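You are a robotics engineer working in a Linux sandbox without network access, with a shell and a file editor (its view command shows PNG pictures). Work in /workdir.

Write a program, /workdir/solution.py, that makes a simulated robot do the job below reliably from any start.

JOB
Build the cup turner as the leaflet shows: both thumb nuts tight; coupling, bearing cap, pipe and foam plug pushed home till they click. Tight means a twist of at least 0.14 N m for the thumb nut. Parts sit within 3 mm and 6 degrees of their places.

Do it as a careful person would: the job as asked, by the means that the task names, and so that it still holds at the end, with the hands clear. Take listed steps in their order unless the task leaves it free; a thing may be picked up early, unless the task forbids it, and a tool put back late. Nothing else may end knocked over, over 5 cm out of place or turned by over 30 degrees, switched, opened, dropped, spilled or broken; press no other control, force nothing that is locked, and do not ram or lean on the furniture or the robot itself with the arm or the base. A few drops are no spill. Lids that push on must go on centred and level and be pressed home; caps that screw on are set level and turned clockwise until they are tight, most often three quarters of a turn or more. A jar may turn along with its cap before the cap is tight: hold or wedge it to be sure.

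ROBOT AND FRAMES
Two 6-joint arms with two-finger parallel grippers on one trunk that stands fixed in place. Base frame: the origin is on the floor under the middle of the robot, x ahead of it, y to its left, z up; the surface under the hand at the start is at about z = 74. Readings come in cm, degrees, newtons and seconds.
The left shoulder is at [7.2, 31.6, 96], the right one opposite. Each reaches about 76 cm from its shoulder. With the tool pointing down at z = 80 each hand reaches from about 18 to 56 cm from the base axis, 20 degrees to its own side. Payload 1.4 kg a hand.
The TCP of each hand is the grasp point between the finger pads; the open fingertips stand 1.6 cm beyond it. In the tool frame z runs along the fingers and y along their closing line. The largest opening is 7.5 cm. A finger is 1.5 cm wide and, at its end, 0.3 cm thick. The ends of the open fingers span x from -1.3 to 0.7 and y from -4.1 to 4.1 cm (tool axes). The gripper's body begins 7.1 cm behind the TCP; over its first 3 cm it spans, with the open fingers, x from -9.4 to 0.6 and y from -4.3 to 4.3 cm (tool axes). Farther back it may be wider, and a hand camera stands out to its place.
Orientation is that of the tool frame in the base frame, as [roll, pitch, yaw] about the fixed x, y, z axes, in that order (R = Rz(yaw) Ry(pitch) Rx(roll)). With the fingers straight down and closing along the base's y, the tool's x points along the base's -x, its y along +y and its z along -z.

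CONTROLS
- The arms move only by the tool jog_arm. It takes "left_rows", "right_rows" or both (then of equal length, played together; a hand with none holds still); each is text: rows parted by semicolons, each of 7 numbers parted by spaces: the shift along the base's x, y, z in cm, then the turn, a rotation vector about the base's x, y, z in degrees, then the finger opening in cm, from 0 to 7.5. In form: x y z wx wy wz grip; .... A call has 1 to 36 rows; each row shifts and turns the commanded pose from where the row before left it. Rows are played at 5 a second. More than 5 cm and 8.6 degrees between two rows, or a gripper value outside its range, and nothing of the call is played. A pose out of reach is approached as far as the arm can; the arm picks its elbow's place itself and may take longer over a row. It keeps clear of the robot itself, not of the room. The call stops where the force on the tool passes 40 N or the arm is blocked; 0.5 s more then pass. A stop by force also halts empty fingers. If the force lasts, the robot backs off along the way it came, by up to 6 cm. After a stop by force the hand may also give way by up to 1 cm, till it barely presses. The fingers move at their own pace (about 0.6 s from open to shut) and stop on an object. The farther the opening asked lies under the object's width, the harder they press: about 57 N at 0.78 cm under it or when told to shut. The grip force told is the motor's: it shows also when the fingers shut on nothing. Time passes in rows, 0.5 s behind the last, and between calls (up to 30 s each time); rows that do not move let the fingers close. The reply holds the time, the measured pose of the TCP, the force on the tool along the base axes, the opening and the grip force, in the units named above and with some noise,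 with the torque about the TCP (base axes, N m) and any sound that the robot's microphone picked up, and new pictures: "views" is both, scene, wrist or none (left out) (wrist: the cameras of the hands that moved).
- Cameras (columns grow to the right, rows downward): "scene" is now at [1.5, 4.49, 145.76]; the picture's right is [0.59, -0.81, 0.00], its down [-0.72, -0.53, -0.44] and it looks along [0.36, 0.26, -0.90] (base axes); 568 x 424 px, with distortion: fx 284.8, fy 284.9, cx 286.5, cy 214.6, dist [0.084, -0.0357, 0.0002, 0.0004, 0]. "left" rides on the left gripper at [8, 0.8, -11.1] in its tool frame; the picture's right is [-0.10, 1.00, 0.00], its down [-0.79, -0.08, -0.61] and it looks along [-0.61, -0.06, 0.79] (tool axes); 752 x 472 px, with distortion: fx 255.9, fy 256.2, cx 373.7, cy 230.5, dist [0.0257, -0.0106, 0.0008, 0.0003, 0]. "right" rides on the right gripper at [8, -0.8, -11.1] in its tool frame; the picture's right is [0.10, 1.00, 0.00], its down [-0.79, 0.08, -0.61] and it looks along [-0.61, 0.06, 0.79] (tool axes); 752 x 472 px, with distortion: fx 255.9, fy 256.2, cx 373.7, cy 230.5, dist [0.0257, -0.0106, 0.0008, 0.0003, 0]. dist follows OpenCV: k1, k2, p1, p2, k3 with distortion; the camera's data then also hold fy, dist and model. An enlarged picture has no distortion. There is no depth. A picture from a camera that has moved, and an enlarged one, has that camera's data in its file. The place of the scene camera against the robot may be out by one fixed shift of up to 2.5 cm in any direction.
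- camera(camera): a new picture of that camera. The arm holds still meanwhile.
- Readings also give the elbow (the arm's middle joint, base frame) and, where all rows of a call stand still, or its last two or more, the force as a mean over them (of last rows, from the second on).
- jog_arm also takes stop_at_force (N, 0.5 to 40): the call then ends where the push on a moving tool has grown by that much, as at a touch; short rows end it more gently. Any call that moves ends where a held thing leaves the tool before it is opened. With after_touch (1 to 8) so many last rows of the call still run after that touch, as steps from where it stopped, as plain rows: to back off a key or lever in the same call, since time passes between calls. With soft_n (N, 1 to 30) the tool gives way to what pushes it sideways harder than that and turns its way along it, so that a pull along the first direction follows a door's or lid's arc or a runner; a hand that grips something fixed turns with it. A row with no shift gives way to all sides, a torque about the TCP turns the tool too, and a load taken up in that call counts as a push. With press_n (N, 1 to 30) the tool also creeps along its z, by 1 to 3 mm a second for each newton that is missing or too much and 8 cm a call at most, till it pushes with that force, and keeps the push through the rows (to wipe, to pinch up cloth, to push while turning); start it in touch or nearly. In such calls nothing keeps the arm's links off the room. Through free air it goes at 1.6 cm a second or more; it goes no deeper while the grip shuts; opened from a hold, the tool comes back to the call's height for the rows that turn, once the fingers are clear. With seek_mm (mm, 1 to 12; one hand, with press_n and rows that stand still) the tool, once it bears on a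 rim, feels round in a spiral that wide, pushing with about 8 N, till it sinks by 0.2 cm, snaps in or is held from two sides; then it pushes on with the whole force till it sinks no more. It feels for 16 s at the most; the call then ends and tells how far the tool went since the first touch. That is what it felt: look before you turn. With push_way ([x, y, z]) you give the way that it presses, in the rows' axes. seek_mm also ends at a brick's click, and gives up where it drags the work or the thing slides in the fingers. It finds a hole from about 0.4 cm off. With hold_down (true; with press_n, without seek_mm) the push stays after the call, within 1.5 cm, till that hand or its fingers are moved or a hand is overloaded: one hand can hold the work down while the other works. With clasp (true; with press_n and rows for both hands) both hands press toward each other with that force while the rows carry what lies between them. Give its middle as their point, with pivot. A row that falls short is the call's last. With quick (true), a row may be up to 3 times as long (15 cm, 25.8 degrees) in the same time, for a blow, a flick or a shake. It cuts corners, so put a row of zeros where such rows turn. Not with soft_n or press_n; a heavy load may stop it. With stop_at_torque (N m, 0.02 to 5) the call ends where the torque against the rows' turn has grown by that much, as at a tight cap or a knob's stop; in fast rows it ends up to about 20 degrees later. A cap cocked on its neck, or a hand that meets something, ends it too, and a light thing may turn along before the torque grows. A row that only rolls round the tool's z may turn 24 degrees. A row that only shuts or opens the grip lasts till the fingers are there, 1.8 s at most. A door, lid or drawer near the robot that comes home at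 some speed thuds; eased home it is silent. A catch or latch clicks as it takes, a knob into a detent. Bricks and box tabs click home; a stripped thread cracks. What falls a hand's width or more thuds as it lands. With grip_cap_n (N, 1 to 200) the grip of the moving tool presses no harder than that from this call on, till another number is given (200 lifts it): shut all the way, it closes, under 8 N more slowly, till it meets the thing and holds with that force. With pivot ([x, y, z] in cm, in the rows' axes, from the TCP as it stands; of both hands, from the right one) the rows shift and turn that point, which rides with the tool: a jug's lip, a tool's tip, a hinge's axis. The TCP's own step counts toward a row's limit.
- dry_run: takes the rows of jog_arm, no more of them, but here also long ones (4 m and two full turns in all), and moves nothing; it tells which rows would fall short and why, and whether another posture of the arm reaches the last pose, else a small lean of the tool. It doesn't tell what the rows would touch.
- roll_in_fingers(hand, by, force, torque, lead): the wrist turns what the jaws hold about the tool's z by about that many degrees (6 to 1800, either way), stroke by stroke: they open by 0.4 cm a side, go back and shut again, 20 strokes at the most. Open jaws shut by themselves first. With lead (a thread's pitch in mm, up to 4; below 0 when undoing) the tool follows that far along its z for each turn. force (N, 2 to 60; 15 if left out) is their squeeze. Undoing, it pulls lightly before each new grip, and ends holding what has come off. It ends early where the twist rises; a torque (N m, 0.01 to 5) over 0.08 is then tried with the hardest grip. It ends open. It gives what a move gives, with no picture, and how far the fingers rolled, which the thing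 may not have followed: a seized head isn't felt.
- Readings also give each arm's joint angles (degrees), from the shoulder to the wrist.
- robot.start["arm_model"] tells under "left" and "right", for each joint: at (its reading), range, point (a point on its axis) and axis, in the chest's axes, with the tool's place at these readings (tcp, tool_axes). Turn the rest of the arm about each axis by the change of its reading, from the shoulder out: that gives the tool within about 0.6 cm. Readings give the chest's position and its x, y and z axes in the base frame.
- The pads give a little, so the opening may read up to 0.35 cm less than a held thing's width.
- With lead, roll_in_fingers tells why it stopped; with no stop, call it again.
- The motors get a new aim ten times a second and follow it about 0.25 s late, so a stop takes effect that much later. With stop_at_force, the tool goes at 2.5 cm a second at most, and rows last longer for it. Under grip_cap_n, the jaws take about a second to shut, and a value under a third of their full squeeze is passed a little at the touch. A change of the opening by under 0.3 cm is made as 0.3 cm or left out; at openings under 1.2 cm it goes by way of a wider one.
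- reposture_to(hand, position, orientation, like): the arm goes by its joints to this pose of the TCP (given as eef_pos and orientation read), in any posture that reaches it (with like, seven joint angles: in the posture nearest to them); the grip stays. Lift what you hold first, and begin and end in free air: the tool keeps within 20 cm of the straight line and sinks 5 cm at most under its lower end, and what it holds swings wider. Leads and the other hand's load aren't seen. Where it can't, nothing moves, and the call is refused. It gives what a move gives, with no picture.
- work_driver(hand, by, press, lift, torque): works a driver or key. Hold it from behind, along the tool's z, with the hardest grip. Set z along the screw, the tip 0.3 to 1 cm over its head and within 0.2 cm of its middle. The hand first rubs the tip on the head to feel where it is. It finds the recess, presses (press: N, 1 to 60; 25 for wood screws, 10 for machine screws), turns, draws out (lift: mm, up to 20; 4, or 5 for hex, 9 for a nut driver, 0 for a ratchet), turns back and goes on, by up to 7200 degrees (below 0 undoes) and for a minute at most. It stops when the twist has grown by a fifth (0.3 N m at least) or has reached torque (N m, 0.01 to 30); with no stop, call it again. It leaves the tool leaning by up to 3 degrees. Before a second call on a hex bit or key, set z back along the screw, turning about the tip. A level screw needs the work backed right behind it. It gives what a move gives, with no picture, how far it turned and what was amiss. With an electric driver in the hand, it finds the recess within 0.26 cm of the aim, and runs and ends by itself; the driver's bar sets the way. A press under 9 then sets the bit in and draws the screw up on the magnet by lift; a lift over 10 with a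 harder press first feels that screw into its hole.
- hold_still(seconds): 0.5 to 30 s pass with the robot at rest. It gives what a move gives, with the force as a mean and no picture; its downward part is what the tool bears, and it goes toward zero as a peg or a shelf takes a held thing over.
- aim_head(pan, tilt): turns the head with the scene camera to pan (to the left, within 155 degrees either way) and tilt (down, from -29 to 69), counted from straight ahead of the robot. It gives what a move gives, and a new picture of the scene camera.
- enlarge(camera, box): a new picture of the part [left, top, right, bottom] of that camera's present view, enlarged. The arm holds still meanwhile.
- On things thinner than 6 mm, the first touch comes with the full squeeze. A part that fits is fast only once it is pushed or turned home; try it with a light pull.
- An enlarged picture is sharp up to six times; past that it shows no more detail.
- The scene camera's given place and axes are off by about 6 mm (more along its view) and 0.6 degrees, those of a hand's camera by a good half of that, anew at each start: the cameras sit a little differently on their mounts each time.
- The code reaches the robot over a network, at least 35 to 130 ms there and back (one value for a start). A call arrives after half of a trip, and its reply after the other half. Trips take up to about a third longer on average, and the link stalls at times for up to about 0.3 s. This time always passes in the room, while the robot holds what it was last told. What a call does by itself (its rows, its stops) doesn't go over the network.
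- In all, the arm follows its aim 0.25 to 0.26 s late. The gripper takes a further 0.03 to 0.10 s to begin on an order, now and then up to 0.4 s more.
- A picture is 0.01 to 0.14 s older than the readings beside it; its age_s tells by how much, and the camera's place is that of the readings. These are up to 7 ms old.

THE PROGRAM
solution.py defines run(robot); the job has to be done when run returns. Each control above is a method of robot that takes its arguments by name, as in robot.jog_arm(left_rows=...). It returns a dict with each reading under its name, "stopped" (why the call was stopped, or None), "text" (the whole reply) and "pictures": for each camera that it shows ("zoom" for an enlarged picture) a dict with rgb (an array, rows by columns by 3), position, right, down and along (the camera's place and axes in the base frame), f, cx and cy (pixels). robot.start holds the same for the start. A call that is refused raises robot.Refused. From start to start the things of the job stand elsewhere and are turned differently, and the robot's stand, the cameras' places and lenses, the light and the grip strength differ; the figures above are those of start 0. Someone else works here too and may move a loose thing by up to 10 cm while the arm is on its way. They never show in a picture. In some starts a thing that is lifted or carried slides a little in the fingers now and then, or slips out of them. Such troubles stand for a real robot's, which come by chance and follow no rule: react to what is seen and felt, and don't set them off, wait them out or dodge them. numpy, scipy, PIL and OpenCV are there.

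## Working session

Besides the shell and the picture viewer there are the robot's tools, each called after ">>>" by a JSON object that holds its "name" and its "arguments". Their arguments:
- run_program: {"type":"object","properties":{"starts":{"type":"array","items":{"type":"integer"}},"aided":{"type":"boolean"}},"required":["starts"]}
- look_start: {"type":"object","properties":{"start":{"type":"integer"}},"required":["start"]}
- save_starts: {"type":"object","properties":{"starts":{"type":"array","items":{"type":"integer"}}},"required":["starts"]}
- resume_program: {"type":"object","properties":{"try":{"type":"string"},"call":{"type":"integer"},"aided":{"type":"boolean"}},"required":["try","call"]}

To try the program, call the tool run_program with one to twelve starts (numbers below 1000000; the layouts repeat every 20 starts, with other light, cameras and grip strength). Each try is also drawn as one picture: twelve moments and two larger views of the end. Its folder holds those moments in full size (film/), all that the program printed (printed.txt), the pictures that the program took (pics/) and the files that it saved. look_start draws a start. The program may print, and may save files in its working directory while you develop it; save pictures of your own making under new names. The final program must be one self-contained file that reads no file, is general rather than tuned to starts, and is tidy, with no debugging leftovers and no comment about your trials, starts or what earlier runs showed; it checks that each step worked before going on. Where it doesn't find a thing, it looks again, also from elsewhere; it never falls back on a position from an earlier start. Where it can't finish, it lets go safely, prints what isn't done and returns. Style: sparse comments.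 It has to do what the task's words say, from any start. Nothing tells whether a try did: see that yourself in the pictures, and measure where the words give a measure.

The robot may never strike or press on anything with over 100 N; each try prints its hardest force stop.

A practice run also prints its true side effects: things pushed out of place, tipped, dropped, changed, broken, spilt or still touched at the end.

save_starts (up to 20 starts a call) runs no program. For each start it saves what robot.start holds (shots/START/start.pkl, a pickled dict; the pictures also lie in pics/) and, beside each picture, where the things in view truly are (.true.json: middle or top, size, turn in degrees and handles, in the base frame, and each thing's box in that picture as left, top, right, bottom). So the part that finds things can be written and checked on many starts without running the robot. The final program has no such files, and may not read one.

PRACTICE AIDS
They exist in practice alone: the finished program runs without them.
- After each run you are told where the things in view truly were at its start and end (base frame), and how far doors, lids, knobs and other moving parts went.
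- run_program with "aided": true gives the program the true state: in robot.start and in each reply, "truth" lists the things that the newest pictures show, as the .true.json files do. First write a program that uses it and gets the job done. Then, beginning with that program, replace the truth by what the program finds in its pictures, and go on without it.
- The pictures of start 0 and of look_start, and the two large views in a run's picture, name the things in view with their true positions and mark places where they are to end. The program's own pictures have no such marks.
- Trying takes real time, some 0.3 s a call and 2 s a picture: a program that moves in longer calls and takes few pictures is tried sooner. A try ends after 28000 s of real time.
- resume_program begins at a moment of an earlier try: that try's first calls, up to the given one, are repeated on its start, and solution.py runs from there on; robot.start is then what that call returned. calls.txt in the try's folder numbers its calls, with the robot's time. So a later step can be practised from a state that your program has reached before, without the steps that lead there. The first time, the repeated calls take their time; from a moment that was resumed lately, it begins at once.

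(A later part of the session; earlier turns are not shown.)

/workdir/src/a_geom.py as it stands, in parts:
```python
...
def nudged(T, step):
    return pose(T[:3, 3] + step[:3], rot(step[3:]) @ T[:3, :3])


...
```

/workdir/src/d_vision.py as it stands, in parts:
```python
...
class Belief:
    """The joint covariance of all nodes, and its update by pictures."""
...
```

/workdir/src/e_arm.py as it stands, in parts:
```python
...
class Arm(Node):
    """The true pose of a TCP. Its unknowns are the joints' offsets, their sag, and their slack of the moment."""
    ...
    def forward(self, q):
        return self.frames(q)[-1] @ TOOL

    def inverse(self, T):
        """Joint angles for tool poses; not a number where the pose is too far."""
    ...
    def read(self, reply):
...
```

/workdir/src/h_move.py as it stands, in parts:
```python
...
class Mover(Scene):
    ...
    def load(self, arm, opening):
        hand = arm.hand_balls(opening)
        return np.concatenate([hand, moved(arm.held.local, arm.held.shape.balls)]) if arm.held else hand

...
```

```bash
cd /workdir; cat src/e_arm.py src/f_scene.py
```

```text
# ---------------------------------------------------------------- the arms

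LOW, HIGH = np.array([-148, -88, 2, -88, 2, -118]), np.array([173, 118, 175, 88, 178, 118])
TOOL = pose((4.4, 0, 16.64))
FRICTION = np.array([0.15, 0.5, 0.5, 0.62, 0.4, 0.36])
SLACK = np.array([0.05, 0.07, 0.09, 0.12, 0.12, 0.15])
WIDEST = 7.5
# Cross-sections of a finger: z, x of the back edge, and y of the inner and outer face
FINGER = [(1.28, -0.45, -0.03, 0.24), (0.98, -0.75, -0.02, 0.37), (0.08, -1.77, 0.03, 0.53), (-1.12, -2.81, 0.1, 0.72),
          (-2.32, -3.86, 0.16, 1.19), (-3.92, -5.5, 0.24, 1.85), (-5, -9.2, 0.3, 2.28), (-5.52, -9.2, 0.33, 2.49),
          (-6.3, -9.2, 0.37, 2.47)]


def finger(sign):
    rings = []
    for z, back, inner, outer in FINGER[::-1]:
        front = 0.52 if z > 1 else 0.63 - 0.01 * z
        rings.append(np.array([(back, inner, z), (front, inner, z), (front, outer, z), (back, outer, z)]))
    faces = [rings[0][::-1], rings[-1]]
    faces += [np.array([p[i - 1], p[i], q[i], q[i - 1]]) for p, q in zip(rings, rings[1:]) for i in range(4)]
    return Mesh([(face * (1, sign, 1))[::sign] for face in faces])


class Arm(Node):
    """The true pose of a TCP. Its unknowns are the joints' offsets, their sag, and their slack of the moment."""

    def __init__(self, robot, side, belief):
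        super().__init__()
        self.robot, self.side, self.belief = robot, side, belief
        self.sign = s = -1 if side == 'left' else 1
        self.shoulder = np.array([6, -30 * s, 96])
        self.joints = [(self.shoulder, 2, s, 0), ((2, 0, 0), 1, 1, 0), ((0, 0, 26.4), 1, 1, 0),
                       ((-6, 0, 24.5), 1, 1, 0), ((0, 0, 7.4), 0, s, 90), ((0, 0, 0), 2, s, 0)]
        self.errors, self.friction = np.zeros(15), FRICTION.copy()
        self.q, self.held, self.order = None, None, WIDEST
        belief.reset(self, np.r_[1.6, 1.6, 1.6, 2.5, 2.5, 3.2, 0.6, 0.6, 0.6, SLACK])
        self.read(robot.start)
        self.aim = self.q
        mount = camera_pose({'position': (8, -0.8 * s, -11.1), 'right': (0.098 * s, 0.995, 0),
                             'down': (-0.786, 0.0775 * s, -0.613), 'along': (-0.61, 0.06 * s, 0.79)})
        self.camera = Node(self, mount)
        belief.reset(self.camera, spread(0.32, 0.3))
        self.fingers = {k: finger(k) for k in (1, -1)}
        self.finger_balls = {k: balls(mesh.surface(1.3), 0.0) for k, mesh in self.fingers.items()}
        for rows in self.finger_balls.values():
            rows[:, 3] = np.clip(-0.1 * rows[:, 2], 0, None)
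        self.body_blocks = [block((-9.5, 0.9), (-4.7, 4.7), (-9.3, -6.3)), rod(3.2, -21, -9, pose((-4.4, 0, 0))),
                            block((-2, 8), (-1.2, 1.2), (-15.5, -11.5))]
        self.body_blocks += carried([block((-1.6, 1.6), (-1.6, 1.6), (-3, 0))], mount)
        self.body = Mesh(box((-9.5, 0.9), (-4.9, 4.9), (-9.3, -6.35)), box((-7.4, -1.4), (-3, 3), (-21, -9)))
        self.body_balls = np.concatenate([
            balls(Mesh(box((-9.2, 0.6), (-4.4, 4.4), (-9, -6.6))).surface(2.6), 0.8),
            balls([(-4.4, 0, z) for z in (-11, -14, -17)], 4.2), balls(apply(mount, [(0, 0, -1.3)]), 2.9),
            balls([(x, 0, -13.5) for x in (1, 3.5, 6)], 1.8)])
        # Links as (joint, from, to, radius)
        self.links = [(1, (0, 0, 8), (0, 0, 26.4), 5.5), (2, (-4, 0, 0), (-6, 0, 24.5), 4.8),
                      (3, (0, 0, 0), (0, 0, 7.4), 4.5), (3, (0, 0, 7.4), (-6.5, 0, 7.4), 4.2)]

    def frames(self, q):
        T, out = SAME, []
        for k, (offset, axis, sign, zero) in enumerate(self.joints):
            T = T @ shifted(about(axis, sign * (q[..., k] - zero)), offset)
            out.append(T)
        return out

    def forward(self, q):
        return self.frames(q)[-1] @ TOOL

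    def inverse(self, T):
        """Joint angles for tool poses; not a number where the pose is too far."""
        wrist = T @ inv(TOOL)
        x, y, z = np.moveaxis(wrist[..., :3, 3] - self.shoulder, -1, 0)
        swing = np.arctan2(y, x) / RAD
        M = about(2, -swing) @ wrist
        pitch = np.arctan2(M[..., 0, 2], M[..., 2, 2]) % (2 * np.pi)
        u, v, forearm = np.hypot(x, y) - 2 - 7.4 * np.sin(pitch), z - 7.4 * np.cos(pitch), np.hypot(6, 24.5)
        cosine = (u * u + v * v - 26.4 ** 2 - forearm ** 2) / (2 * 26.4 * forearm)
        bend = np.arccos(np.where(np.abs(cosine) < 1, cosine, np.nan))
        upper = (np.arctan2(u, v) - np.arctan2(forearm * np.sin(bend), 26.4 + forearm * np.cos(bend))) / RAD
        elbow = (bend + np.arctan2(6, 24.5)) / RAD
        return np.stack([self.sign * swing, upper, elbow, pitch / RAD - upper - elbow,
                         90 - self.sign * np.arcsin(np.clip(M[..., 1, 2], -1, 1)) / RAD,
                         self.sign * np.arctan2(M[..., 1, 0], M[..., 1, 1]) / RAD], -1)

    def error_slopes(self, q):
        """How the unknowns add to the joint readings; sag goes with each joint's lever."""
        levers = np.sin(np.cumsum(q[..., 1:4], -1) * RAD) * (1.0, 0.9, 0.7)
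        S = np.tile(np.c_[np.eye(6), np.zeros((6, 3)), np.eye(6)], q.shape[:-1] + (1, 1))
        S[..., [1, 2, 3], [6, 7, 8]] = np.cumsum(levers[..., ::-1], -1)[..., ::-1] - (1.5, 0.9, 0.1)
        return S

    def true(self, q):
        return q + self.error_slopes(q) @ self.errors

    def readings_for(self, T):
        true = self.inverse(T)
        return true - self.error_slopes(true - self.errors[:6]) @ self.errors

    def ease(self, T):
        """How far the joints stay from their limits, and the elbow from being straight."""
        q = self.readings_for(T)
        return np.nan_to_num(np.minimum(np.minimum(q - LOW, HIGH - q).min(-1), q[..., 2] - 26), nan=-99)

    def estimate(self):
        return self.errors

    def correct(self, estimate, step):
        self.errors = estimate + step
        self.local = self.forward(self.true(self.q))

    def twists(self):
        columns = []
        for T, (_, axis, sign, _) in zip(self.frames(self.true(self.q)), self.joints):
            columns.append(np.r_[np.cross(T[:3, 3], T[:3, axis]) * RAD, T[:3, axis]] * sign)
        return np.array(columns).T @ self.error_slopes(self.q)

    def read(self, reply):
        R = Rotation.from_euler('xyz', reply[self.side + '_orientation'], degrees=True).as_matrix()
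        q = self.inverse(pose(reply[self.side + '_eef_pos'], R))
        if np.isnan(q).any():
            q = np.delete(reply[self.side + '_joint angles'], 2)
        keep = 1 if self.q is None else np.exp(-norm(q - self.q) / 25)
        self.belief.fade(self.slot[9:], keep, SLACK)
        self.q, self.opening = q, reply[self.side + '_gripper_width']
        self.force = np.array(reply[self.side + '_ft_force'])
        self.correct(self.errors * np.r_[np.ones(9), np.full(6, keep)], 0)

    def finger_items(self):
        return [Item(mesh, self, pose((0, k * self.opening / 2, 0))) for k, mesh in self.fingers.items()]

    def hand_balls(self, opening):
        fingers = [rows + (0, k * opening / 2, 0, 0) for k, rows in self.finger_balls.items()]
        return np.concatenate(fingers + [self.body_balls])

    def link_balls(self, q):
        frames = self.frames(q)
        return np.concatenate([balls(apply(frames[k], np.linspace(a, b, int(norm(np.subtract(a, b)) / 5) + 2)), r)
                               for k, a, b, r in self.links])

    def blocks(self, q=None, opening=None):
        frames = self.frames(self.true(self.q if q is None else q))
        half, hand = (self.opening if opening is None else opening) / 2, list(self.body_blocks)
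        for k in (1, -1):
            for upper, lower in zip(FINGER[:1] + FINGER[2:6], FINGER[2:6] + FINGER[-1:]):
                hand.append(block((lower[1], 0.7), (k * half, k * (half + lower[3])), (lower[0], upper[0])))
        out = carried(hand, frames[-1] @ TOOL)
        for k, a, b, r in self.links:
            way = np.subtract(b, a)
            out.append(rod(r - 0.7, -3, norm(way) + 3, frames[k] @ pose(a, between(Z, way))))
        return out

    def line(self, T, pace=1.0, start=None):
        """Joint readings along a straight move to the pose T, in steps of about pace."""
        start = self.T if start is None else start
        step = gap(start, T)
        n = int(max(norm(step[:3]), norm(step[3:]) / 2.5) / pace) + 1
        return self.readings_for(np.array([nudged(start, step * (k + 1) / n) for k in range(n)]))

    def aims(self, path):
        """Commands for a path of joint readings, each joint led by its friction; and the way each joint last went."""
        last, lead, way, out = self.q, self.aim - self.q, np.zeros(6), []
        for q in path:
            moves = np.abs(q - last) > 0.015
            way = np.where(moves, np.sign(q - last), way)
            last = np.where(moves, q, last)
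            out.append(last + np.where(way == 0, lead, way * self.friction))
        return out, way

    def rows(self, aims):
        out, last = [], self.aim
        for aim in aims:
            step = gap(self.forward(last), self.forward(aim))
            n = int(max(norm(step[:3]) / 4.6, norm(step[3:]) / 8)) + 1
            poses = self.forward(np.linspace(last, aim, n + 1))
            out += [' '.join(f'{v:.4f}' for v in (*gap(a, b), self.order)) for a, b in zip(poses, poses[1:])]
            last = aim
        return out


# ---------------------------------------------------------------- the scene, and looking at it

class Thing(Node):
    def __init__(self, name, shape):
        super().__init__()
        self.name, self.shape, self.item = name, shape, Item(shape.mesh, self)
        self.known = self.fitted = False

    def corners(self):
        return apply(self.T, self.shape.mesh.corners)


class Scene:
    def __init__(self, robot):
        self.robot, self.belief, self.sounds = robot, Belief(), ''
        self.left, self.right = self.arms = [Arm(robot, side, self.belief) for side in ('left', 'right')]
        self.table = Node(local=pose((35, 20, 74)))
        self.belief.reset(self.table, (0, 0, 0.3, 0.05, 0.05, 0))
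        trunk = Node()
        self.belief.reset(trunk, spread(1.2, 0))
        self.head = Node(Node(trunk, camera_pose(robot.start['pictures']['scene'])))
        self.belief.reset(self.head, spread((0.6, 0.6, 0.9), 0.6))
        self.cameras = {'scene': self.head, 'left': self.left.camera, 'right': self.right.camera}
        self.lenses = {name: Picture(robot.start['pictures'][name], node) for name, node in self.cameras.items()}
        self.things = {name: Thing(name, shape) for name, shape in make_shapes().items()}
        self.plate = Item(Mesh(box((-15, 12.5), (-75, 75), (87, 89))), Node())
        self.limbs = [Mesh(lathe([(0, -3), (r, -3), (r, norm(np.subtract(b, a)) + 3), (0, norm(np.subtract(b, a)) + 3)],
                                 pose(a, between(Z, np.subtract(b, a))), 8)) for _, a, b, r in self.left.links]

    def call(self, name, **arguments):
        reply = getattr(self.robot, name)(**arguments)
        if 'left_eef_pos' in reply:
            for arm in self.arms:
                arm.read(reply)
        return reply

    def known(self):
        return [thing for thing in self.things.values() if thing.known]

    def put(self, thing, parent, T, sigma):
        """Sets the belief about a thing anew; sigma is in the parent's axes."""
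        thing.parent, thing.local, thing.known = parent, inv(parent.T) @ T, True
        self.belief.reset(thing, sigma)

    def items(self):
        """All that may be seen or hide something."""
        out = [thing.item for thing in self.known()] + [self.plate]
        for arm in self.arms:
            frames = arm.frames(arm.true(arm.q))
            out += arm.finger_items() + [Item(arm.body, arm)]
            out += [Item(mesh, Node(local=frames[link[0]])) for mesh, link in zip(self.limbs, arm.links)]
        return out

    def aim_head(self, point):
        way = point - self.head.T[:3, 3]
        tilt = np.clip(angle(way, Z) - 90, -29, 69)
        data = self.call('aim_head', pan=round(heading(point), 1), tilt=round(tilt, 1))['pictures']['scene']
        self.head.parent.local = camera_pose(data)
        self.belief.loosen(self.head, spread(0.02, 0.04))
        return Picture(data, self.head)

    def picture(self, camera, points=None, margin=1.0):
        """A new picture, enlarged so that it just shows the points."""
        lens = self.lenses[camera]
        if points is not None:
            pixels = np.clip(lens.project(points), 0, lens.size)
            border = margin * lens.f[0] / norm(np.mean(points, 0) - lens.node.T[:3, 3])
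            half = max(((np.ptp(pixels, axis=0) / 2 + border) / lens.size).max(), 1 / 12) * lens.size
            if half[0] < 0.42 * lens.size[0]:
                middle = np.clip((pixels.min(0) + pixels.max(0)) / 2, half, lens.size - half)
                box_ = [int(round(v)) for v in (*(middle - half), *(middle + half))]
                return Picture(self.call('enlarge', camera=camera, box=box_)['pictures']['zoom'], lens.node)
        return Picture(self.call('camera', camera=camera)['pictures'][camera], lens.node)

    def register(self, pic, only=None):
        """Fits what is known to a picture, the surest first; tells how well each node's edges agree."""
        belief, others, scores = self.belief, self.items(), {}
        todo = [i for i in others if isinstance(i.node, Thing) or i.node is pic.node.parent and i.mesh is not i.node.body]
        todo = [i for i in todo if only is None or i.node in only]
        while todo:
            tracks = [t for t in (Track(pic, item, others) for item in todo) if t.count >= 10]
            if not tracks:
                break
            blurs = np.array([belief.blur(t) for t in tracks])
            limit = 5 if blurs.min() < 5 else 1.7 * blurs.min()
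            batch, todo = ([t for t, b in zip(tracks, blurs) if (b <= limit) == near] for near in (True, False))
            items, todo, before = [t.item for t in batch], [t.item for t in todo], belief.state()
            reach = np.clip(2.5 * blurs[blurs <= limit].max(), 3, 12)
            trials = []
            for step in [None] if limit == 5 else belief.leads(pic, batch, int(min(12 + 3 * limit, 120))):
                fitted = belief.fit(pic, items, others, reach, step)
                trials.append((agreement(fitted)[0], step, fitted, {i.node: agreement(fitted, i.node) for i in items},
                               belief.state()))
                belief.restore(before)
            _, step, fitted, found, after = max(trials, key=lambda trial: trial[0])
            good = [i for i in items if found[i.node][0] > (0.3 if step is None else 0.38)]
            if len(good) == len(items):
                belief.restore(after)
            elif good:
                belief.fit(pic, good, others, reach, step)
            scores.update(found)
        return scores

    def look(self, camera, *groups):
        """Takes a wide picture for None and an enlarged one for each group of points; the best scores."""
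        scores = {}
        for points in groups:
            for node, (score, _) in self.register(self.picture(camera, points() if points else None)).items():
                scores[node] = score
        return scores
```

```bash
cd /workdir; cat src/h_move.py dev/hooks.py dev/t1.py dev/build.py dev/lib.py
```

```text
# ---------------------------------------------------------------- moving

class Mover(Scene):
    def other(self, arm):
        return self.right if arm is self.left else self.left

    def jog(self, arm, aims, **options):
        rows, reply = arm.rows(aims), None
        for k in range(0, len(rows), 36):
            reply = self.call('jog_arm', views='none', **{arm.side + '_rows': ';'.join(rows[k:k + 36])}, **options)
            if reply['stopped']:
                arm.aim = arm.q
                return reply
        arm.aim = aims[-1]
        return reply

    def follow(self, arm, path, **options):
        """Moves through free air."""
        if np.isnan(path).any():
            raise Trouble('a pose is out of reach')
        aims, way = arm.aims(path)
        reply = self.jog(arm, aims, **options)
        if reply['stopped']:
            raise Trouble(f'the {arm.side} arm was stopped')
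        arm.aim = arm.q + np.where(way == 0, np.clip(arm.aim - arm.q, -arm.friction, arm.friction), way * arm.friction)

    def slide(self, arm, T, pace=1.0):
        self.follow(arm, arm.line(T, pace))

    def settle(self, arm, T, within=0.04, tip=None):
        """Corrects the joints until the tool, or its point tip, lies within that distance of its place."""
        for _ in range(5):
            miss = gap(arm.T, T)
            lever = 0 * Z if tip is None else tip - arm.T[:3, 3]
            if norm(miss[:3] + np.cross(miss[3:], lever) * RAD) < within and norm(miss[3:]) < 10 * within:
                return
            step = arm.readings_for(T) - arm.q
            step[np.abs(step) < within * np.array([0.5, 0.5, 0.6, 1, 1, 4])] = 0
            self.follow(arm, arm.q + np.outer((0.7, 1), step))

    def fingers(self, arm, opening, **options):
        arm.order = float(np.clip(opening, 0, WIDEST))
        self.jog(arm, [arm.aim], **options)

    def room(self, arm=None, without=()):
        """What an arm has to keep clear of."""
        blocks = carried([block((-30, 60), (-100, 100), (-10, 0))], self.table.T)
        blocks += [block((-20, 12.8), (-78, 78), (86, 89.5)), rod(10, 60, 150)]
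        for thing in self.known():
            if thing not in without and (arm is None or thing is not arm.held):
                blocks += carried(thing.shape.blocks, thing.T)
        if arm is not None and self.other(arm) not in without:
            blocks += self.other(arm).blocks()
        return Solids(blocks)

    def clearance(self, arm, room, q, hand):
        q = arm.true(q)
        return min(room.clearance(moved(arm.forward(q), hand)), room.clearance(arm.link_balls(q)))

    def load(self, arm, opening):
        hand = arm.hand_balls(opening)
        return np.concatenate([hand, moved(arm.held.local, arm.held.shape.balls)]) if arm.held else hand

    def route(self, arm, goal, opening):
        """Joint readings that lead to the goal with room to spare."""
        room, hand, random = self.room(arm), self.load(arm, opening), self.belief.random
        ends = [(arm.forward(q)[:3, 3], self.clearance(arm, room, q, hand)) for q in (arm.q, goal)]

        def steps(points, pace):
            legs = []
                n = max(norm((b - a)[:3]) / 4.2, norm((b - a)[3:]) / 7.5) / pace
                legs.append(np.linspace(a, b, int(n) + 2)[1:])
            return np.concatenate(legs)

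        def free(points, spare):
            for q in random.permutation(steps(points, 0.5)):
                at = arm.forward(q)[:3, 3]
                need = min([spare] + [c - 0.25 + 0.15 * norm(at - p) for p, c in ends])
                if self.clearance(arm, room, q, hand) < need:
                    return False
            return True

        routes = [[arm.q, goal]]
        for k in range(260):
            lifts = np.array([[0, -1, -0.3, 0.6, 0, 0]]) * random.uniform(2, 14 + k / 8, (2, 1))
            vias = np.array([arm.q, goal]) + lifts + random.normal(size=(2, 6)) * k / 14
            vias = np.clip(vias, np.maximum(LOW + 2, (-180, -90, 26, -90, 0, -180)), HIGH - 2)
            routes.append([arm.q, *[vias, vias[:1], vias[1:], [vias.mean(0)]][k % 4], goal])
        routes.sort(key=lambda points: len(steps(points, 0.5)))
        for spare in (2.2, 1.0):
            for points in routes:
                if free(points, spare):
                    return steps(points, 0.75 if arm.held else 1.0)
        raise Trouble(f'the {arm.side} arm finds no way')

    def travel(self, arm, T, opening=None):
        goal = arm.readings_for(T) if T.shape == (4, 4) else T
        opening = arm.opening if opening is None else opening
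        path = self.route(arm, goal, max(opening, arm.opening))
        if not arm.held:
            arm.order = opening
        self.follow(arm, np.concatenate([path, [goal]]))

    def park(self, arm):
        goal = np.array([-88.0, -25, 112, 70, 90, 0])
        if np.abs(arm.q - goal).max() > 4:
            self.travel(arm, goal)
# ---- development hooks
import pickle, time, os, traceback
from PIL import Image
np.set_printoptions(precision=2, suppress=True, linewidth=170)
DEV = dict(n=0, calls=0, t=0.0, save=True, log=[], t0=time.time(), tracks=[])

def say(*a):
    print(f"[{DEV['calls']} {DEV['t']:.0f}s]", *a)

def overlay(pic, tracks):
    im = pic.rgb.copy()
    for t in tracks:
        w = t.match(1.1)[1] if hasattr(t, 'offsets') else np.ones(len(t.pixels))
        for p, n, a in zip(t.pixels, t.normal, w):
            d = np.array([-n[1], n[0]])
            cv2.line(im, tuple(((p - d) * 16).astype(int).tolist()), tuple(((p + d) * 16).astype(int).tolist()),
                     (0, 255, 0) if a > 0.35 else (255, 0, 255), 1, cv2.LINE_AA, 4)
    return im

def nm(n): return getattr(n, 'name', getattr(n, 'side', '?'))

_register = Scene.register
def register(self, pic, *a, **k):
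    t = time.time()
    before = {n: inv(pic.node.T) @ n.T for n in self.known()}
    scores = _register(self, pic, *a, **k)
    DEV['n'] += 1
    cam = [k for k, v in self.cameras.items() if v is pic.node][0]
    txt = ' '.join(f"{nm(n)}:{s[0]:.2f}/{s[1]}" + (f"({norm((inv(pic.node.T) @ n.T - before[n])[:3, 3]):.2f})" if n in before else '') for n, s in scores.items())
    say(f"  pic{DEV['n']} {cam} x{pic.f[0] / self.lenses[cam].f[0]:.1f} {time.time() - t:.1f}s", txt)
    if DEV['save']:
        others = self.items()
        tr = [t for t in (Track(pic, i, others) for i in others if i.node in scores and i.mesh is not getattr(i.node, 'body', 0)) if t.count]
        for t in tr: t.scan(3)
        Image.fromarray(overlay(pic, tr)).save(f"v{DEV['n']:03d}.jpg", quality=88)
    return scores
Scene.register = register

_call = Scene.call
def call(self, name, **k):
    r = _call(self, name, **k)
    DEV['calls'] += 1
    DEV['t'] = r.get('t', DEV['t'])
    DEV['last'] = r if 't' in r else DEV.get('last')
    DEV['log'].append((name, k, {a: b for a, b in r.items() if a not in ('pictures', 'truth')}))
    extra = [l for l in r.get('text', '').split('\n') if l and not l.startswith(('left_', 'right_', 't:', 'chest', 'head pan', 'truth'))]
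    if name not in ('camera', 'enlarge', 'aim_head') and (extra or r.get('stopped')): say('   ', name, 'stopped', r.get('stopped'), ' | '.join(extra)[:400])
    return r
Scene.call = call

def from_truth(s):
    tr = {}
    for t in s.robot.start['truth']: tr.setdefault(t['name'], []).append(t)
    def put(name, T, sg=(0.2, 0.2, 0.03, 0.2, 0.2, 1.5)): s.put(s.things[name], s.table, T, np.array(sg))
    def at(n, z=None, k=0):
        t = tr[n][k]
        return pose((*t['centre'][:2], t['centre'][2] if z is None else z), rot(t['yaw'] * Z))
    put('base', at('turner base', 74))
    M, P = at('motor parts board', 74), at('pipe parts board', 74)
    put('motor board', M); put('pipe board', P)
    for n, B, p in (('motor upright', M, (-8, 6, 1.8)), ('pipe upright', M, (-1, 6, 1.8)), ('motor', M, (6.33, 6, 5.0)),
                    ('coupling', P, (1.5, 1.5, 3.15)), ('bush', P, (8.5, 1.5, 3.6)), ('foam plug', P, (-6.7, 1.5, 4.7)), ('pipe', P, (0, 9.5, 2.87))):
        put(n, B @ pose(p), (0.25, 0.25, 0.04, 1, 1, 1.5))
    for n, m, k in (('drip tray', 'drip tray', 0), ('clamp bar', 'clamp bar', 0), ('first nut', 'thumb nut', 0), ('second nut', 'thumb nut', 1)):
        if m in tr and len(tr[m]) > k: put(n, at(m, k=k), (0.2, 0.2, 0.05, 0.5, 0.5, 1.5))

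def tool(p, yaw=0, lean=0, side=0):
    return pose(p, rot(yaw * Z) @ rot(side * X) @ rot((180 - lean) * Y))

def run(robot):
    try:
        main(robot)
    except Exception:
        print(traceback.format_exc()[-1500:])
    finally:
        pickle.dump(DEV['log'], open('log.pkl', 'wb'))
        say('done', f"{time.time() - DEV['t0']:.0f}s real, cpu {time.process_time():.0f}")
def main(robot):
    print(os.getcwd(), os.path.exists('/workdir/NOTES.md'), os.cpu_count())
    s = Mover(robot); from_truth(s)
    s.register(s.lenses['scene'])
    for a in s.arms:
        s.register(s.lenses[a.side]); say(a.errors, gap(a.camera.T, camera_pose(robot.start['pictures'][a.side])))
    a = s.left; B = s.things['base'].T; M = s.things['motor board'].T
    for T in (tool(B[:3, 3] + (0, 5, 14), 0, 0), tool(B[:3, 3] + (0, 5, 12), 70, 10), tool(M[:3, 3] + (-2, -8, 18), 30, 10), tool(B[:3, 3] + (2, 0, 10), -90, 0, -10), tool(B[:3, 3] + (0, 0, 8), 0, 30), tool(B[:3, 3] + (0, 5, 8), 0, 0)):
        s.travel(a, T); say('arrived', gap(a.T, T)); s.look('left', None); say(a.errors)
    rng = np.random.default_rng(0)
    T0 = a.T
    for k in range(14):
        T = nudged(T0, rng.normal(size=6) * spread(0.15, 0.4) * (1 if k % 2 else 3))
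        s.slide(a, T); out = [gap(a.T, T)[:3]]; dq = a.readings_for(T) - a.q
        for i in range(3):
            step = a.readings_for(T) - a.q
            step[np.abs(step) < 0.04 * np.array([0.5, 0.5, 0.6, 1, 1, 4])] = 0
            s.follow(a, a.q + np.outer((0.7, 1), step)); out.append(gap(a.T, T)[:3])
        say(*out, dq)
    # stiffness: press shut fingertips on the base
    s.fingers(a, 0)
    P = apply(s.things['base'].T, (-6, 0, 2.1))
    T = tool(P + 2.6 * Z); s.slide(a, T); s.settle(a, T); s.look('left', None)
    q0 = a.q.copy(); T = a.T
    for k in range(1, 16):
        d = k * 0.2 if k < 9 else 1.6 + (k - 8) * 0.4
        a2 = a.readings_for(shifted(T, -d * Z)); way = np.sign(a.readings_for(shifted(T, -Z)) - q0) * [0, 1, 1, 1, 0, 0]
        s.jog(a, [a2 + way * a.friction] * 3)
        say(f'{d:.1f}', 'tip above base', apply(inv(s.things['base'].T), a.T[:3, 3])[2] - 2.1, gap(T, a.T), a.force, a.aim - a.q)
        if k in (8, 15): s.look('left', None); say(a.errors)
    s.slide(a, shifted(T, 2 * Z))
    r = s.jog(a, list(a.line(shifted(T, -3 * Z), 0.3)), stop_at_force=10); say(r['text'], gap(T, a.T))
    for k in range(3):
        s.jog(a, [a.aim] * 3); say(gap(T, a.T), a.force)
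    T1 = a.T; s.jog(a, list(a.line(shifted(T1, 4 * Z), 1))); say(gap(T1, a.T))
    s.park(a); s.park(s.right); s.look('scene', None)
import sys,glob
src=''.join(open(f).read() for f in sorted(glob.glob('/workdir/src/*.py')))
for f in sys.argv[1:]:
    if '=' in f: src+='\n'+f+'\n'
    else: src+='\n\n'+open('/workdir/dev/'+f+'.py').read()
compile(src,'solution.py','exec')
open('/workdir/solution.py','w').write(src)
print(len(src.splitlines()),'lines')
import sys,glob,pickle,time,json
sys.path.insert(0,'/workdir/dev')
for _f in sorted(glob.glob('/workdir/src/*.py')): exec(compile(open(_f).read(),_f,'exec'))
from mont import mont
np.set_printoptions(precision=2,suppress=True,linewidth=170)
```

```bash
cd /workdir; ls start0/pics pics dev runs; cat dev/mont.py; python - <<'E'
import pickle,numpy as np
np.set_printoptions(precision=2,suppress=True,linewidth=200)
L=pickle.load(open('runs/008_start0/log.pkl','rb'))
print(len(L))
print(L[20][2]['text'])
print(L[20][1])
print(L[20][2].keys())
E
```

```text
dev:
build.py
dims0.py
draw.py
e1.py
e2.py
e3.py
e4.py
hooks.py
lib.py
mont.py
old_geom.py
old_mesh.py
old_vision.py
t1.py
vb.py
x_common.py

pics:

runs:
002_start0
003_start0
004_start1
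005_start0
006_start0
006_start5
007_start6
007_start9
008_start0

start0/pics:
000_left.json
000_left.png
000_right.json
000_right.png
000_scene.json
000_scene.png
import sys
from PIL import Image, ImageDraw
def mont(fs,out,c=2,scale=1.0,labels=None):
    ims=[Image.open(f).convert('RGB') if isinstance(f,str) else Image.fromarray(f) for f in fs]
    if scale!=1: ims=[im.resize((int(im.width*scale),int(im.height*scale)),Image.LANCZOS) for im in ims]
    w=max(i.width for i in ims); h=max(i.height for i in ims)
    M=Image.new('RGB',(w*c,h*((len(ims)+c-1)//c)))
    d=ImageDraw.Draw(M)
    for i,im in enumerate(ims):
        M.paste(im,((i%c)*w,(i//c)*h))
        l=labels[i] if labels else (fs[i][-28:] if isinstance(fs[i],str) else str(i))
        d.text(((i%c)*w+3,(i//c)*h+3),l,fill=(255,255,0))
    M.save(out)
if __name__=='__main__':
    mont(sys.argv[4:],sys.argv[1],int(sys.argv[2]),float(sys.argv[3]))
102
t: 41.6
left_eef_pos: [31.65, 34.7, 81.35]
left_orientation: [-176.9, 1.7, -176.2]
left_ft_force: [1.8, 0.1, -0.3]
left_moment: [-0.02, 0.06, 0.03]
left_gripper_width: 7.5
left_grasp_force: 0.1
left_joint angles: [-11.2, 17.9, 0.0, 124.1, 36.7, 86.7, -7.4]
left_elbow: [15.91, 32.01, 121.1]
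right_eef_pos: [27.1, -2.98, 99.45]
right_orientation: [178.9, 0.1, -179.7]
right_ft_force: [0.1, 0.4, 0.2]
right_moment: [0.02, 0.01, 0.01]
right_gripper_width: 7.5
right_grasp_force: 0.1
right_joint angles: [46.3, 21.7, 0.0, 75.3, 82.1, 89.3, 46.0]
right_elbow: [14.1, -21.52, 120.51]
left joints allow a turn about the tool's z of: [110.0, -130.0]
chest position: [-0.0, -0.0, 95.99]
chest axes: [[1.0, 0.0, 0.0], [0.0, 1.0, 0.0], [0.0, 0.0, 1.0]]
head pan, tilt: [36.3, 63.8]
{'views': 'none', 'left_rows': '0.0530 -0.0179 -0.2730 -0.7031 -1.8977 -0.4447 7.5000;-0.4856 -0.0720 -0.1903 -0.1646 -0.4817 -0.1540 7.5000'}
dict_keys(['stopped', 'text', 't', 'left_eef_pos', 'left_orientation', 'left_ft_force', 'left_moment', 'left_gripper_width', 'left_grasp_force', 'left_joint angles', 'left_elbow', 'right_eef_pos', 'right_orientation', 'right_ft_force', 'right_moment', 'right_gripper_width', 'right_grasp_force', 'right_joint angles', 'right_elbow', "left joints allow a turn about the tool's z of", 'chest position', 'chest axes', 'head pan, tilt'])
```

View /workdir/start0/pics/000_scene.png

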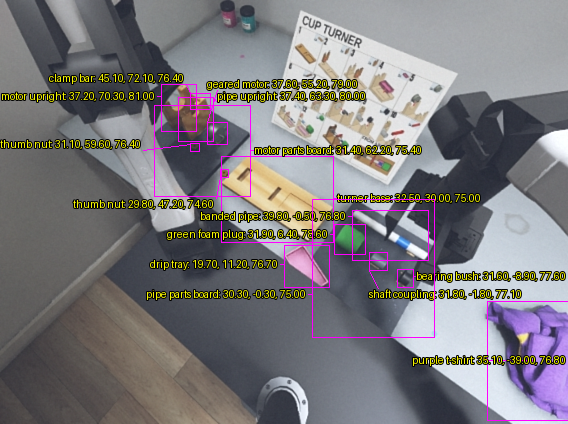

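```bash
cd /workdir; cat > dev/fr.py <<'E'
exec(open('/workdir/dev/lib.py').read())
class R: pass
def mk(s):
    r=R(); r.start=pickle.load(open(f'/workdir/shots/{s}/start.pkl','rb')); return r
def chain(run,s,side='left'):
    L=pickle.load(open(f'/workdir/runs/{run}/log.pkl','rb'))
    a=Arm(mk(s),side,Belief())
    C=a.forward(a.q); out=[]
    for k,(n,kw,r) in enumerate(L):
        if n!='jog_arm' or side+'_rows' not in kw: continue
        rows=np.array([[float(v) for v in x.split()] for x in kw[side+'_rows'].split(';')])
        for row in rows: C=nudged(C,row[:6])
        a.read(r)
        out.append((k,len(rows),a.inverse(C),a.q.copy(),r['stopped'],np.array(r[side+'_ft_force'])))
    return a,out
if __name__=='__main__':
    a,out=chain('008_start0',0)
    la,lq=None,None
    for k,n,aim,q,st,f in out:
        if la is not None: print(k,n,'daim',aim-la,'dq',q-lq,'lead',aim-q,st or '')
        la,lq=aim,q
E
python dev/fr.py
```

```text
2 11 daim [ -4.23  -7.99  14.11 -11.46   8.39  65.49] dq [ -3.5   -7.97  14.04 -11.41   7.52  65.58] lead [-0.38 -0.95  0.59 -0.65  0.49  0.32] 
4 12 daim [-32.99  10.69 -27.5   13.32 -12.02 -72.4 ] dq [-33.11   9.3  -26.64  12.16 -10.9  -71.58] lead [-0.27  0.43 -0.28  0.5  -0.63 -0.5 ] 
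6 29 daim [ 54.01   5.61  16.11  -1.51   2.38 -67.09] dq [ 53.41   5.23  15.8   -1.09   1.17 -67.41] lead [ 0.33  0.82  0.03  0.09  0.57 -0.19] 
8 15 daim [ -8.66 -26.68  37.22 -51.64   0.01  82.4 ] dq [ -7.84 -25.24  36.82 -50.77   0.3   81.93] lead [-0.5  -0.63  0.43 -0.78  0.28  0.28] 
10 11 daim [ -9.1   25.04 -31.9   37.75   0.89  -9.15] dq [ -9.23  23.6  -30.62  36.1    0.83  -8.5 ] lead [-0.37  0.81 -0.85  0.87  0.33 -0.38] 
12 1 daim [ 0.37 -1.86  1.26 -1.33  0.02  1.23] dq [ 0.24 -0.22  0.12 -0.23  0.08  0.74] lead [-0.23 -0.82  0.29 -0.23  0.27  0.11] 
13 2 daim [-0.46 -0.63  0.12  1.4  -0.85 -0.95] dq [-0.41 -0.67  0.18  0.44 -0.32 -0.32] lead [-0.27 -0.78  0.23  0.73 -0.26 -0.52] 
14 2 daim [ 0.57  1.03 -1.02 -1.56  1.06 -0.01] dq [ 0.35  0.07 -0.19 -0.51  0.33 -0.25] lead [-0.06  0.18 -0.6  -0.31  0.47 -0.28] 
15 2 daim [-0.38 -1.03  1.13  1.47 -0.86  0.81] dq [-0.33 -0.08  0.32  0.58 -0.21  0.17] lead [-0.11 -0.77  0.21  0.58 -0.18  0.36] 
16 1 daim [-0.32  2.27 -1.72 -1.8  -0.45 -1.53] dq [-0.27  0.71 -0.65 -1.04 -0.03 -0.66] lead [-0.17  0.79 -0.86 -0.18 -0.6  -0.51] 
17 2 daim [-0.03  0.56 -0.09  1.73 -0.41 -0.  ] dq [ 0.01  0.65 -0.21  0.83 -0.36 -0.39] lead [-0.21  0.71 -0.73  0.72 -0.64 -0.12] 
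18 2 daim [-0.05 -1.09  1.12 -1.58 -0.03  0.57] dq [-0.09 -0.01  0.09 -0.47 -0.14  0.21] lead [-0.18 -0.37  0.3  -0.39 -0.53  0.24] 
19 2 daim [ 0.32 -0.08  0.02  1.38  0.9   0.  ] dq [ 0.24 -0.03  0.34  0.36  0.18  0.14] lead [-0.09 -0.41 -0.02  0.62  0.18  0.11] 
20 2 daim [-0.64 -2.01  3.75 -3.84 -1.35 -1.21] dq [-0.38 -1.47  3.36 -2.68 -0.62 -0.78] lead [-0.35 -0.96  0.37 -0.54 -0.54 -0.32] 
21 2 daim [ 0.36 -0.56  0.37  1.34  0.89 -0.01] dq [ 0.01 -0.88  0.51  0.23  0.28  0.01] lead [-0.   -0.63  0.23  0.57  0.07 -0.35] 
22 2 daim [ 0.06  1.34 -1.12 -1.41 -1.    0.01] dq [ 0.1   0.13 -0.39 -0.29 -0.28 -0.2 ] lead [-0.05  0.58 -0.5  -0.55 -0.65 -0.14] 
23 2 daim [-0.34  0.2   1.27  1.37  0.89  0.85] dq [-0.28  0.06  0.45  0.16  0.1   0.52] lead [-0.1   0.72  0.33  0.66  0.14  0.2 ] 
24 2 daim [ 1.13  1.6  -4.78  2.2   1.47  0.92] dq [ 0.72  1.52 -3.73  2.06  1.01  0.72] lead [ 0.31  0.8  -0.72  0.8   0.59  0.4 ] 
25 2 daim [ 0.13  0.09 -0.03  0.12  0.45  0.2 ] dq [ 0.3   0.26 -0.23  0.41  0.46  0.2 ] lead [ 0.15  0.63 -0.53  0.5   0.59  0.39] 
26 2 daim [-0.46 -1.17  1.19 -1.54 -0.    0.  ] dq [-0.37 -0.17  0.67 -0.72  0.08  0.03] lead [ 0.05 -0.37 -0.01 -0.31  0.51  0.36] 
27 2 daim [ 0.5   0.01 -1.5   1.66 -0.8  -0.  ] dq [ 0.4   0.05 -0.73  0.88  0.03  0.2 ] lead [ 0.16 -0.41 -0.78  0.47 -0.32  0.16] 
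28 1 daim [-1.09  1.91 -0.31 -2.12 -1.8  -1.17] dq [-0.46  0.48 -0.31 -1.31 -1.34 -0.36] lead [-0.47  1.02 -0.77 -0.34 -0.77 -0.64] 
29 2 daim [-0.33  0.45  0.    1.66 -0.43 -0.33] dq [-0.42  0.62  0.04  0.51 -0.38 -0.22] lead [-0.38  0.85 -0.8   0.81 -0.83 -0.75] 
30 2 daim [ 0.39 -1.19 -0.02 -1.32 -0.08  0.  ] dq [ 0.04 -0.04 -0.27 -0.24 -0.37 -0.26] lead [-0.03 -0.3  -0.56 -0.27 -0.53 -0.49] 
31 2 daim [ 0.03 -0.13  1.24  1.37  1.11  0.  ] dq [-0.01  0.01  0.24  0.53  0.29 -0.11] lead [ 0.01 -0.44  0.44  0.58  0.29 -0.38] 
32 1 daim [ 0.79 -1.21  0.77  0.33  1.43  1.21] dq [ 0.61 -0.81  0.9   0.34  1.27  0.61] lead [ 0.2  -0.84  0.32  0.56  0.45  0.22] 
33 2 daim [ 0.19 -0.38 -1.13 -0.02  0.16  0.24] dq [ 0.2  -0.33 -0.24  0.15  0.06  0.1 ] lead [ 0.19 -0.9  -0.57  0.39  0.55  0.36] 
34 2 daim [ 0.   -0.08  1.12 -1.25  0.1  -0.  ] dq [-0.04 -0.3   0.3  -0.8   0.01 -0.03] lead [ 0.22 -0.68  0.25 -0.05  0.64  0.39] 
35 2 daim [ 0.02  1.23 -1.18  1.87  0.09  0.18] dq [ 0.13  0.11 -0.32  1.27  0.22  0.43] lead [ 0.12  0.43 -0.62  0.55  0.51  0.15] 
36 2 daim [ 0.42 -3.14  2.94 -3.24  1.25  1.9 ] dq [ 0.35 -2.04  2.   -2.11  1.18  1.85] lead [ 0.19 -0.68  0.32 -0.58  0.57  0.19] 
37 2 daim [ 0.08 -0.11 -1.07  1.36  0.06 -0.  ] dq [ 0.13 -0.1  -0.29  0.48  0.21  0.03] lead [ 0.14 -0.69 -0.45  0.3   0.43  0.16] 
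38 2 daim [-0.35 -0.    1.23 -1.6  -0.95  0.01] dq [-0.28 -0.06  0.17 -0.6  -0.23  0.12] lead [ 0.06 -0.63  0.62 -0.71 -0.29  0.05] 
39 2 daim [ 0.53  0.97  0.06  1.48  0.87 -0.  ] dq [0.32 0.05 0.35 0.29 0.25 0.02] lead [0.27 0.28 0.33 0.49 0.33 0.03] 
40 2 daim [-1.31  3.33 -4.71  2.37 -2.62 -2.56] dq [-0.66  2.99 -3.85  2.24 -1.65 -1.97] lead [-0.37  0.62 -0.52  0.62 -0.64 -0.56] 
41 2 daim [-0.33  0.33  1.14  0.14 -0.14 -0.  ] dq [-0.19  0.34  0.28  0.3  -0.11 -0.09] lead [-0.52  0.61  0.34  0.46 -0.67 -0.48] 
42 2 daim [-0.14  0.01 -1.13 -1.41 -0.02  0.01] dq [-0.31  0.04 -0.09 -0.63 -0.17 -0.21] lead [-0.35  0.57 -0.71 -0.31 -0.51 -0.26] 
43 2 daim [ 0.46 -1.02 -0.05  1.7   0.76  0.67] dq [ 0.08  0.   -0.27  0.75  0.15  0.18] lead [ 0.04 -0.45 -0.48  0.64  0.1   0.23] 
44 1 daim [-1.59  1.71 -1.37  0.18 -2.22 -2.02] dq [-1.07  0.09 -0.93 -0.06 -1.33 -1.17] lead [-0.48  1.18 -0.92  0.89 -0.79 -0.61] 
45 2 daim [-0.22  0.61 -0.43  0.23 -0.09  0.  ] dq [-0.48  0.81 -0.51  0.37 -0.43 -0.29] lead [-0.22  0.98 -0.84  0.74 -0.46 -0.33] 
46 2 daim [ 0.56 -1.2   1.09 -1.39  1.13  0.6 ] dq [ 0.31 -0.1   0.11 -0.27  0.37  0.12] lead [ 0.02 -0.13  0.14 -0.38  0.3   0.15] 
47 2 daim [-0.35 -0.1   0.    1.36 -0.83 -0.  ] dq [-0.22  0.04 -0.09  0.68 -0.12 -0.02] lead [-0.11 -0.27  0.23  0.3  -0.4   0.17] 
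48 1 daim [ 2.09 -2.63  3.85 -3.83  2.52  0.6 ] dq [ 1.63 -2.17  3.71 -2.96  1.55  0.65] lead [ 0.34 -0.73  0.38 -0.56  0.56  0.12] 
49 2 daim [ 0.17 -0.47  0.12  1.65  0.16  0.  ] dq [ 0.16 -0.45  0.23  0.61  0.15  0.06] lead [ 0.35 -0.74  0.28  0.48  0.57  0.07] 
50 2 daim [-0.    0.02 -1.09 -1.48  0.01 -0.  ] dq [ 0.09 -0.03 -0.38 -0.2   0.03 -0.  ] lead [ 0.26 -0.7  -0.42 -0.8   0.55  0.07] 
51 2 daim [-0.28 -0.01  1.28  0.01 -0.    0.  ] dq [-0.07 -0.19  0.43 -0.26  0.2   0.04] lead [ 0.04 -0.51  0.43 -0.53  0.34  0.04] 
52 1 daim [ 0.96 -0.25 -2.65  3.95 -1.51  0.63] dq [ 0.97 -0.06 -1.63  3.14 -0.43  0.46] lead [ 0.03 -0.7  -0.59  0.29 -0.73  0.21] 
53 2 daim [-0.59  0.01  0.01 -1.43 -0.51  0.01] dq [-0.31 -0.02 -0.42 -0.52 -0.5   0.19] lead [-0.25 -0.67 -0.15 -0.62 -0.74  0.03] 
54 2 daim [-0.    0.99  1.01  1.6   0.01 -0.  ] dq [-0.08  0.01  0.66  0.36 -0.2   0.01] lead [-0.17  0.31  0.2   0.62 -0.53  0.01] 
55 2 daim [ 0.31  0.04 -1.23 -0.01  0.79 -0.01] dq [ 0.16 -0.02 -0.33  0.13  0.08 -0.04] lead [-0.02  0.36 -0.71  0.47  0.18  0.04] 
56 2 daim [-1.8   1.66 -0.34 -2.73 -1.05 -1.48] dq [-1.64  1.25 -0.58 -1.47 -0.41 -1.05] lead [-0.18  0.77 -0.47 -0.78 -0.45 -0.39] 
57 2 daim [ 0.44  0.41  1.23 -0.15  0.98  0.  ] dq [ 0.18  0.38  0.33 -0.34  0.34 -0.12] lead [ 0.08  0.8   0.43 -0.6   0.19 -0.27] 
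58 2 daim [-0.33  0.01 -1.09  1.43 -0.97  0.82] dq [-0.2   0.36 -0.22  0.47 -0.22  0.3 ] lead [-0.05  0.45 -0.44  0.36 -0.56  0.25] 
59 2 daim [ 0.46 -1.33  1.12 -1.52  0.86 -0.  ] dq [ 0.26 -0.04  0.03 -0.54  0.24  0.26] lead [ 0.15 -0.84  0.64 -0.63  0.06 -0.02] 
60 1 daim [ 0.27 -1.56 -1.28  2.38 -1.79  1.17] dq [ 0.18 -1.63  0.08  1.45 -1.3   0.67] lead [ 0.24 -0.77 -0.71  0.31 -0.42  0.48] 
61 2 daim [ 0.09  1.06 -0.34 -1.54  1.11  0.21] dq [ 0.22  0.14 -0.7  -0.52  0.51  0.32] lead [ 0.11  0.15 -0.35 -0.72  0.18  0.37] 
62 2 daim [-0.43 -1.09  1.34  1.48 -1.    0.  ] dq [-0.12 -0.2   0.68  0.33 -0.32  0.28] lead [-0.2  -0.74  0.3   0.43 -0.5   0.09] 
63 2 daim [-0.    1.13 -1.33 -1.37  0.91 -0.83] dq [ 0.04  0.03 -0.77 -0.27  0.2  -0.16] lead [-0.24  0.37 -0.26 -0.67  0.2  -0.58] 
64 2 daim [-0.27  0.84  2.71 -1.39  1.32 -2.02] dq [-0.29  0.27  2.23 -1.52  1.15 -1.88] lead [-0.22  0.93  0.22 -0.53  0.37 -0.72] 
65 2 daim [ 0.32  0.55 -1.51  1.37  0.17  0.  ] dq [ 0.15  0.79 -0.59  0.49  0.09  0.05] lead [-0.06  0.7  -0.71  0.35  0.45 -0.77] 
66 2 daim [-0.43 -1.23  1.08 -1.61  0.07 -0.18] dq [-0.18 -0.08  0.03 -0.63 -0.   -0.58] lead [-0.31 -0.45  0.34 -0.63  0.52 -0.37] 
67 2 daim [ 0.35 -0.15  0.03  1.52  0.08  1.12] dq [ 0.15 -0.15  0.27  0.33  0.27  0.45] lead [-0.1  -0.46  0.1   0.56  0.33  0.3 ] 
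68 1 daim [0. 0. 0. 0. 0. 0.] dq [-0.06  0.   -0.01 -0.    0.    0.14] lead [-0.04 -0.46  0.11  0.56  0.33  0.16] 
69 4 daim [-1.82  6.26  1.74 -7.77  0.17 -1.86] dq [-1.45  4.67  1.83 -6.88  0.12 -1.24] lead [-0.42  1.13  0.02 -0.33  0.38 -0.45] 
70 2 daim [-0.01  0.63 -1.1   1.57  0.06  0.  ] dq [-0.1   1.   -0.44  0.54  0.06 -0.01] lead [-0.33  0.75 -0.65  0.69  0.37 -0.45] 
71 2 daim [ 0.38 -1.38  1.34 -1.46 -0.   -0.  ] dq [ 0.1  -0.05  0.15 -0.33  0.17 -0.1 ] lead [-0.05 -0.57  0.54 -0.44  0.2  -0.35] 
72 2 daim [-0.   -0.32  0.18  1.35 -0.8  -0.  ] dq [ 0.06 -0.28  0.72  0.3  -0.19 -0.04] lead [-0.11 -0.61  0.    0.61 -0.41 -0.31] 
73 2 daim [-0.31  0.01 -1.53 -1.47 -0.01  0.01] dq [-0.24  0.06 -1.05 -0.42 -0.11 -0.04] lead [-0.18 -0.67 -0.48 -0.44 -0.31 -0.26] 
74 2 daim [ 0.46 -0.11  1.51  1.46  0.82  0.  ] dq [ 0.2  -0.19  0.59  0.46  0.33 -0.  ] lead [ 0.09 -0.58  0.44  0.56  0.18 -0.26] 
76 3 daim [-0.15  1.3   0.12 -1.68 -0.4   0.17] dq [-0.02 -0.01  0.25 -0.73 -0.08 -0.02] lead [-0.04  0.73  0.31 -0.39 -0.14 -0.06] 
77 3 daim [ 0.    0.31  0.13 -0.44 -0.    0.  ] dq [ 0.1   0.37  0.08 -0.26  0.03  0.1 ] lead [-0.14  0.67  0.36 -0.57 -0.18 -0.16] 
78 3 daim [ 0.    0.32  0.12 -0.44 -0.    0.  ] dq [-0.07  0.25  0.29 -0.44  0.01 -0.07] lead [-0.07  0.74  0.2  -0.57 -0.19 -0.09] 
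79 3 daim [ 0.    0.32  0.12 -0.44 -0.    0.  ] dq [-0.    0.18  0.17 -0.44 -0.02 -0.  ] lead [-0.06  0.88  0.15 -0.56 -0.18 -0.09] 
80 3 daim [ 0.    0.32  0.12 -0.43 -0.    0.  ] dq [ 0.    0.33  0.08 -0.41  0.    0.  ] lead [-0.07  0.88  0.19 -0.59 -0.18 -0.09] 
81 3 daim [ 0.    0.32  0.11 -0.43 -0.    0.  ] dq [-0.04  0.39  0.11 -0.5  -0.   -0.04] lead [-0.03  0.82  0.19 -0.53 -0.18 -0.05] 
82 3 daim [ 0.    0.33  0.11 -0.43 -0.    0.  ] dq [ 0.03  0.13 -0.01 -0.11  0.    0.03] lead [-0.06  1.02  0.31 -0.85 -0.18 -0.08] 
83 3 daim [ 0.    0.33  0.11 -0.43 -0.    0.  ] dq [ 0.    0.02  0.01 -0.02  0.    0.  ] lead [-0.06  1.33  0.41 -1.26 -0.18 -0.08] 
85 3 daim [ 0.01  0.74  0.05 -0.83 -0.05  0.  ] dq [ 0.08  0.05  0.01 -0.07  0.    0.08] lead [-0.12  2.02  0.45 -2.02 -0.23 -0.15] 
86 3 daim [ 0.    0.68  0.18 -0.85  0.    0.  ] dq [-0.    0.02  0.04 -0.05 -0.   -0.  ] lead [-0.12  2.68  0.6  -2.82 -0.23 -0.15] 
87 3 daim [ 0.    0.69  0.17 -0.85  0.    0.  ] dq [-0.04  0.02  0.02 -0.05 -0.   -0.04] lead [-0.08  3.34  0.74 -3.62 -0.23 -0.11] 
88 3 daim [ 0.    0.7   0.16 -0.85  0.    0.  ] dq [ 0.03  0.12 -0.09  0.06  0.02  0.03] lead [-0.11  3.92  0.99 -4.53 -0.24 -0.13] 
89 3 daim [ 0.    0.71  0.14 -0.84  0.    0.  ] dq [-0.05  0.06 -0.03 -0.02 -0.   -0.05] lead [-0.06  4.56  1.16 -5.34 -0.24 -0.08] 
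90 3 daim [ 0.    0.72  0.13 -0.84  0.    0.  ] dq [ 0.06  0.39 -0.46  0.46  0.06  0.06] lead [-0.11  4.89  1.75 -6.64 -0.3  -0.14] 
91 3 daim [ 0.    0.72  0.11 -0.83  0.    0.  ] dq [-0.06  0.05  0.05 -0.1   0.   -0.06] lead [-0.05  5.56  1.81 -7.37 -0.3  -0.07] 
93 5 daim [  0.   -11.23  -4.62  15.09  -0.39   0.4 ] dq [-0.04 -4.73 -2.24  7.08 -0.08  0.26] lead [-0.01 -0.94 -0.58  0.64 -0.61  0.06] 
94 17 daim [  0.01   7.9    3.67 -11.38   0.41  -0.57] dq [ 0.03  4.33  2.1  -6.93  0.02 -0.26] lead [-0.04  2.64  0.99 -3.81 -0.22 -0.24] stopped in row 17 (left hand): the force on the tool changed by as much as was asked; the commanded pose now lies on the row's line, as far along as the tool got
95 3 daim [0. 0. 0. 0. 0. 0.] dq [-0.04 -0.01  0.01 -0.   -0.   -0.04] lead [ 0.    2.65  0.98 -3.8  -0.22 -0.2 ] 
96 3 daim [0. 0. 0. 0. 0. 0.] dq [0. 0. 0. 0. 0. 0.] lead [ 0.    2.65  0.98 -3.8  -0.22 -0.2 ] 
97 3 daim [0. 0. 0. 0. 0. 0.] dq [0. 0. 0. 0. 0. 0.] lead [ 0.    2.65  0.98 -3.8  -0.22 -0.2 ] 
98 5 daim [-0.04 -6.45 -2.35  8.69 -0.   -0.04] dq [-0.08 -4.94 -2.33  7.78 -0.02  0.02] lead [ 0.04  1.13  0.96 -2.89 -0.2  -0.26] 
99 23 daim [-75.71 -48.96  -5.71  31.68   2.34   8.91] dq [-75.16 -46.43  -8.2   31.23   2.33   8.74] lead [-0.51 -1.4   3.45 -2.44 -0.19 -0.09] 
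```

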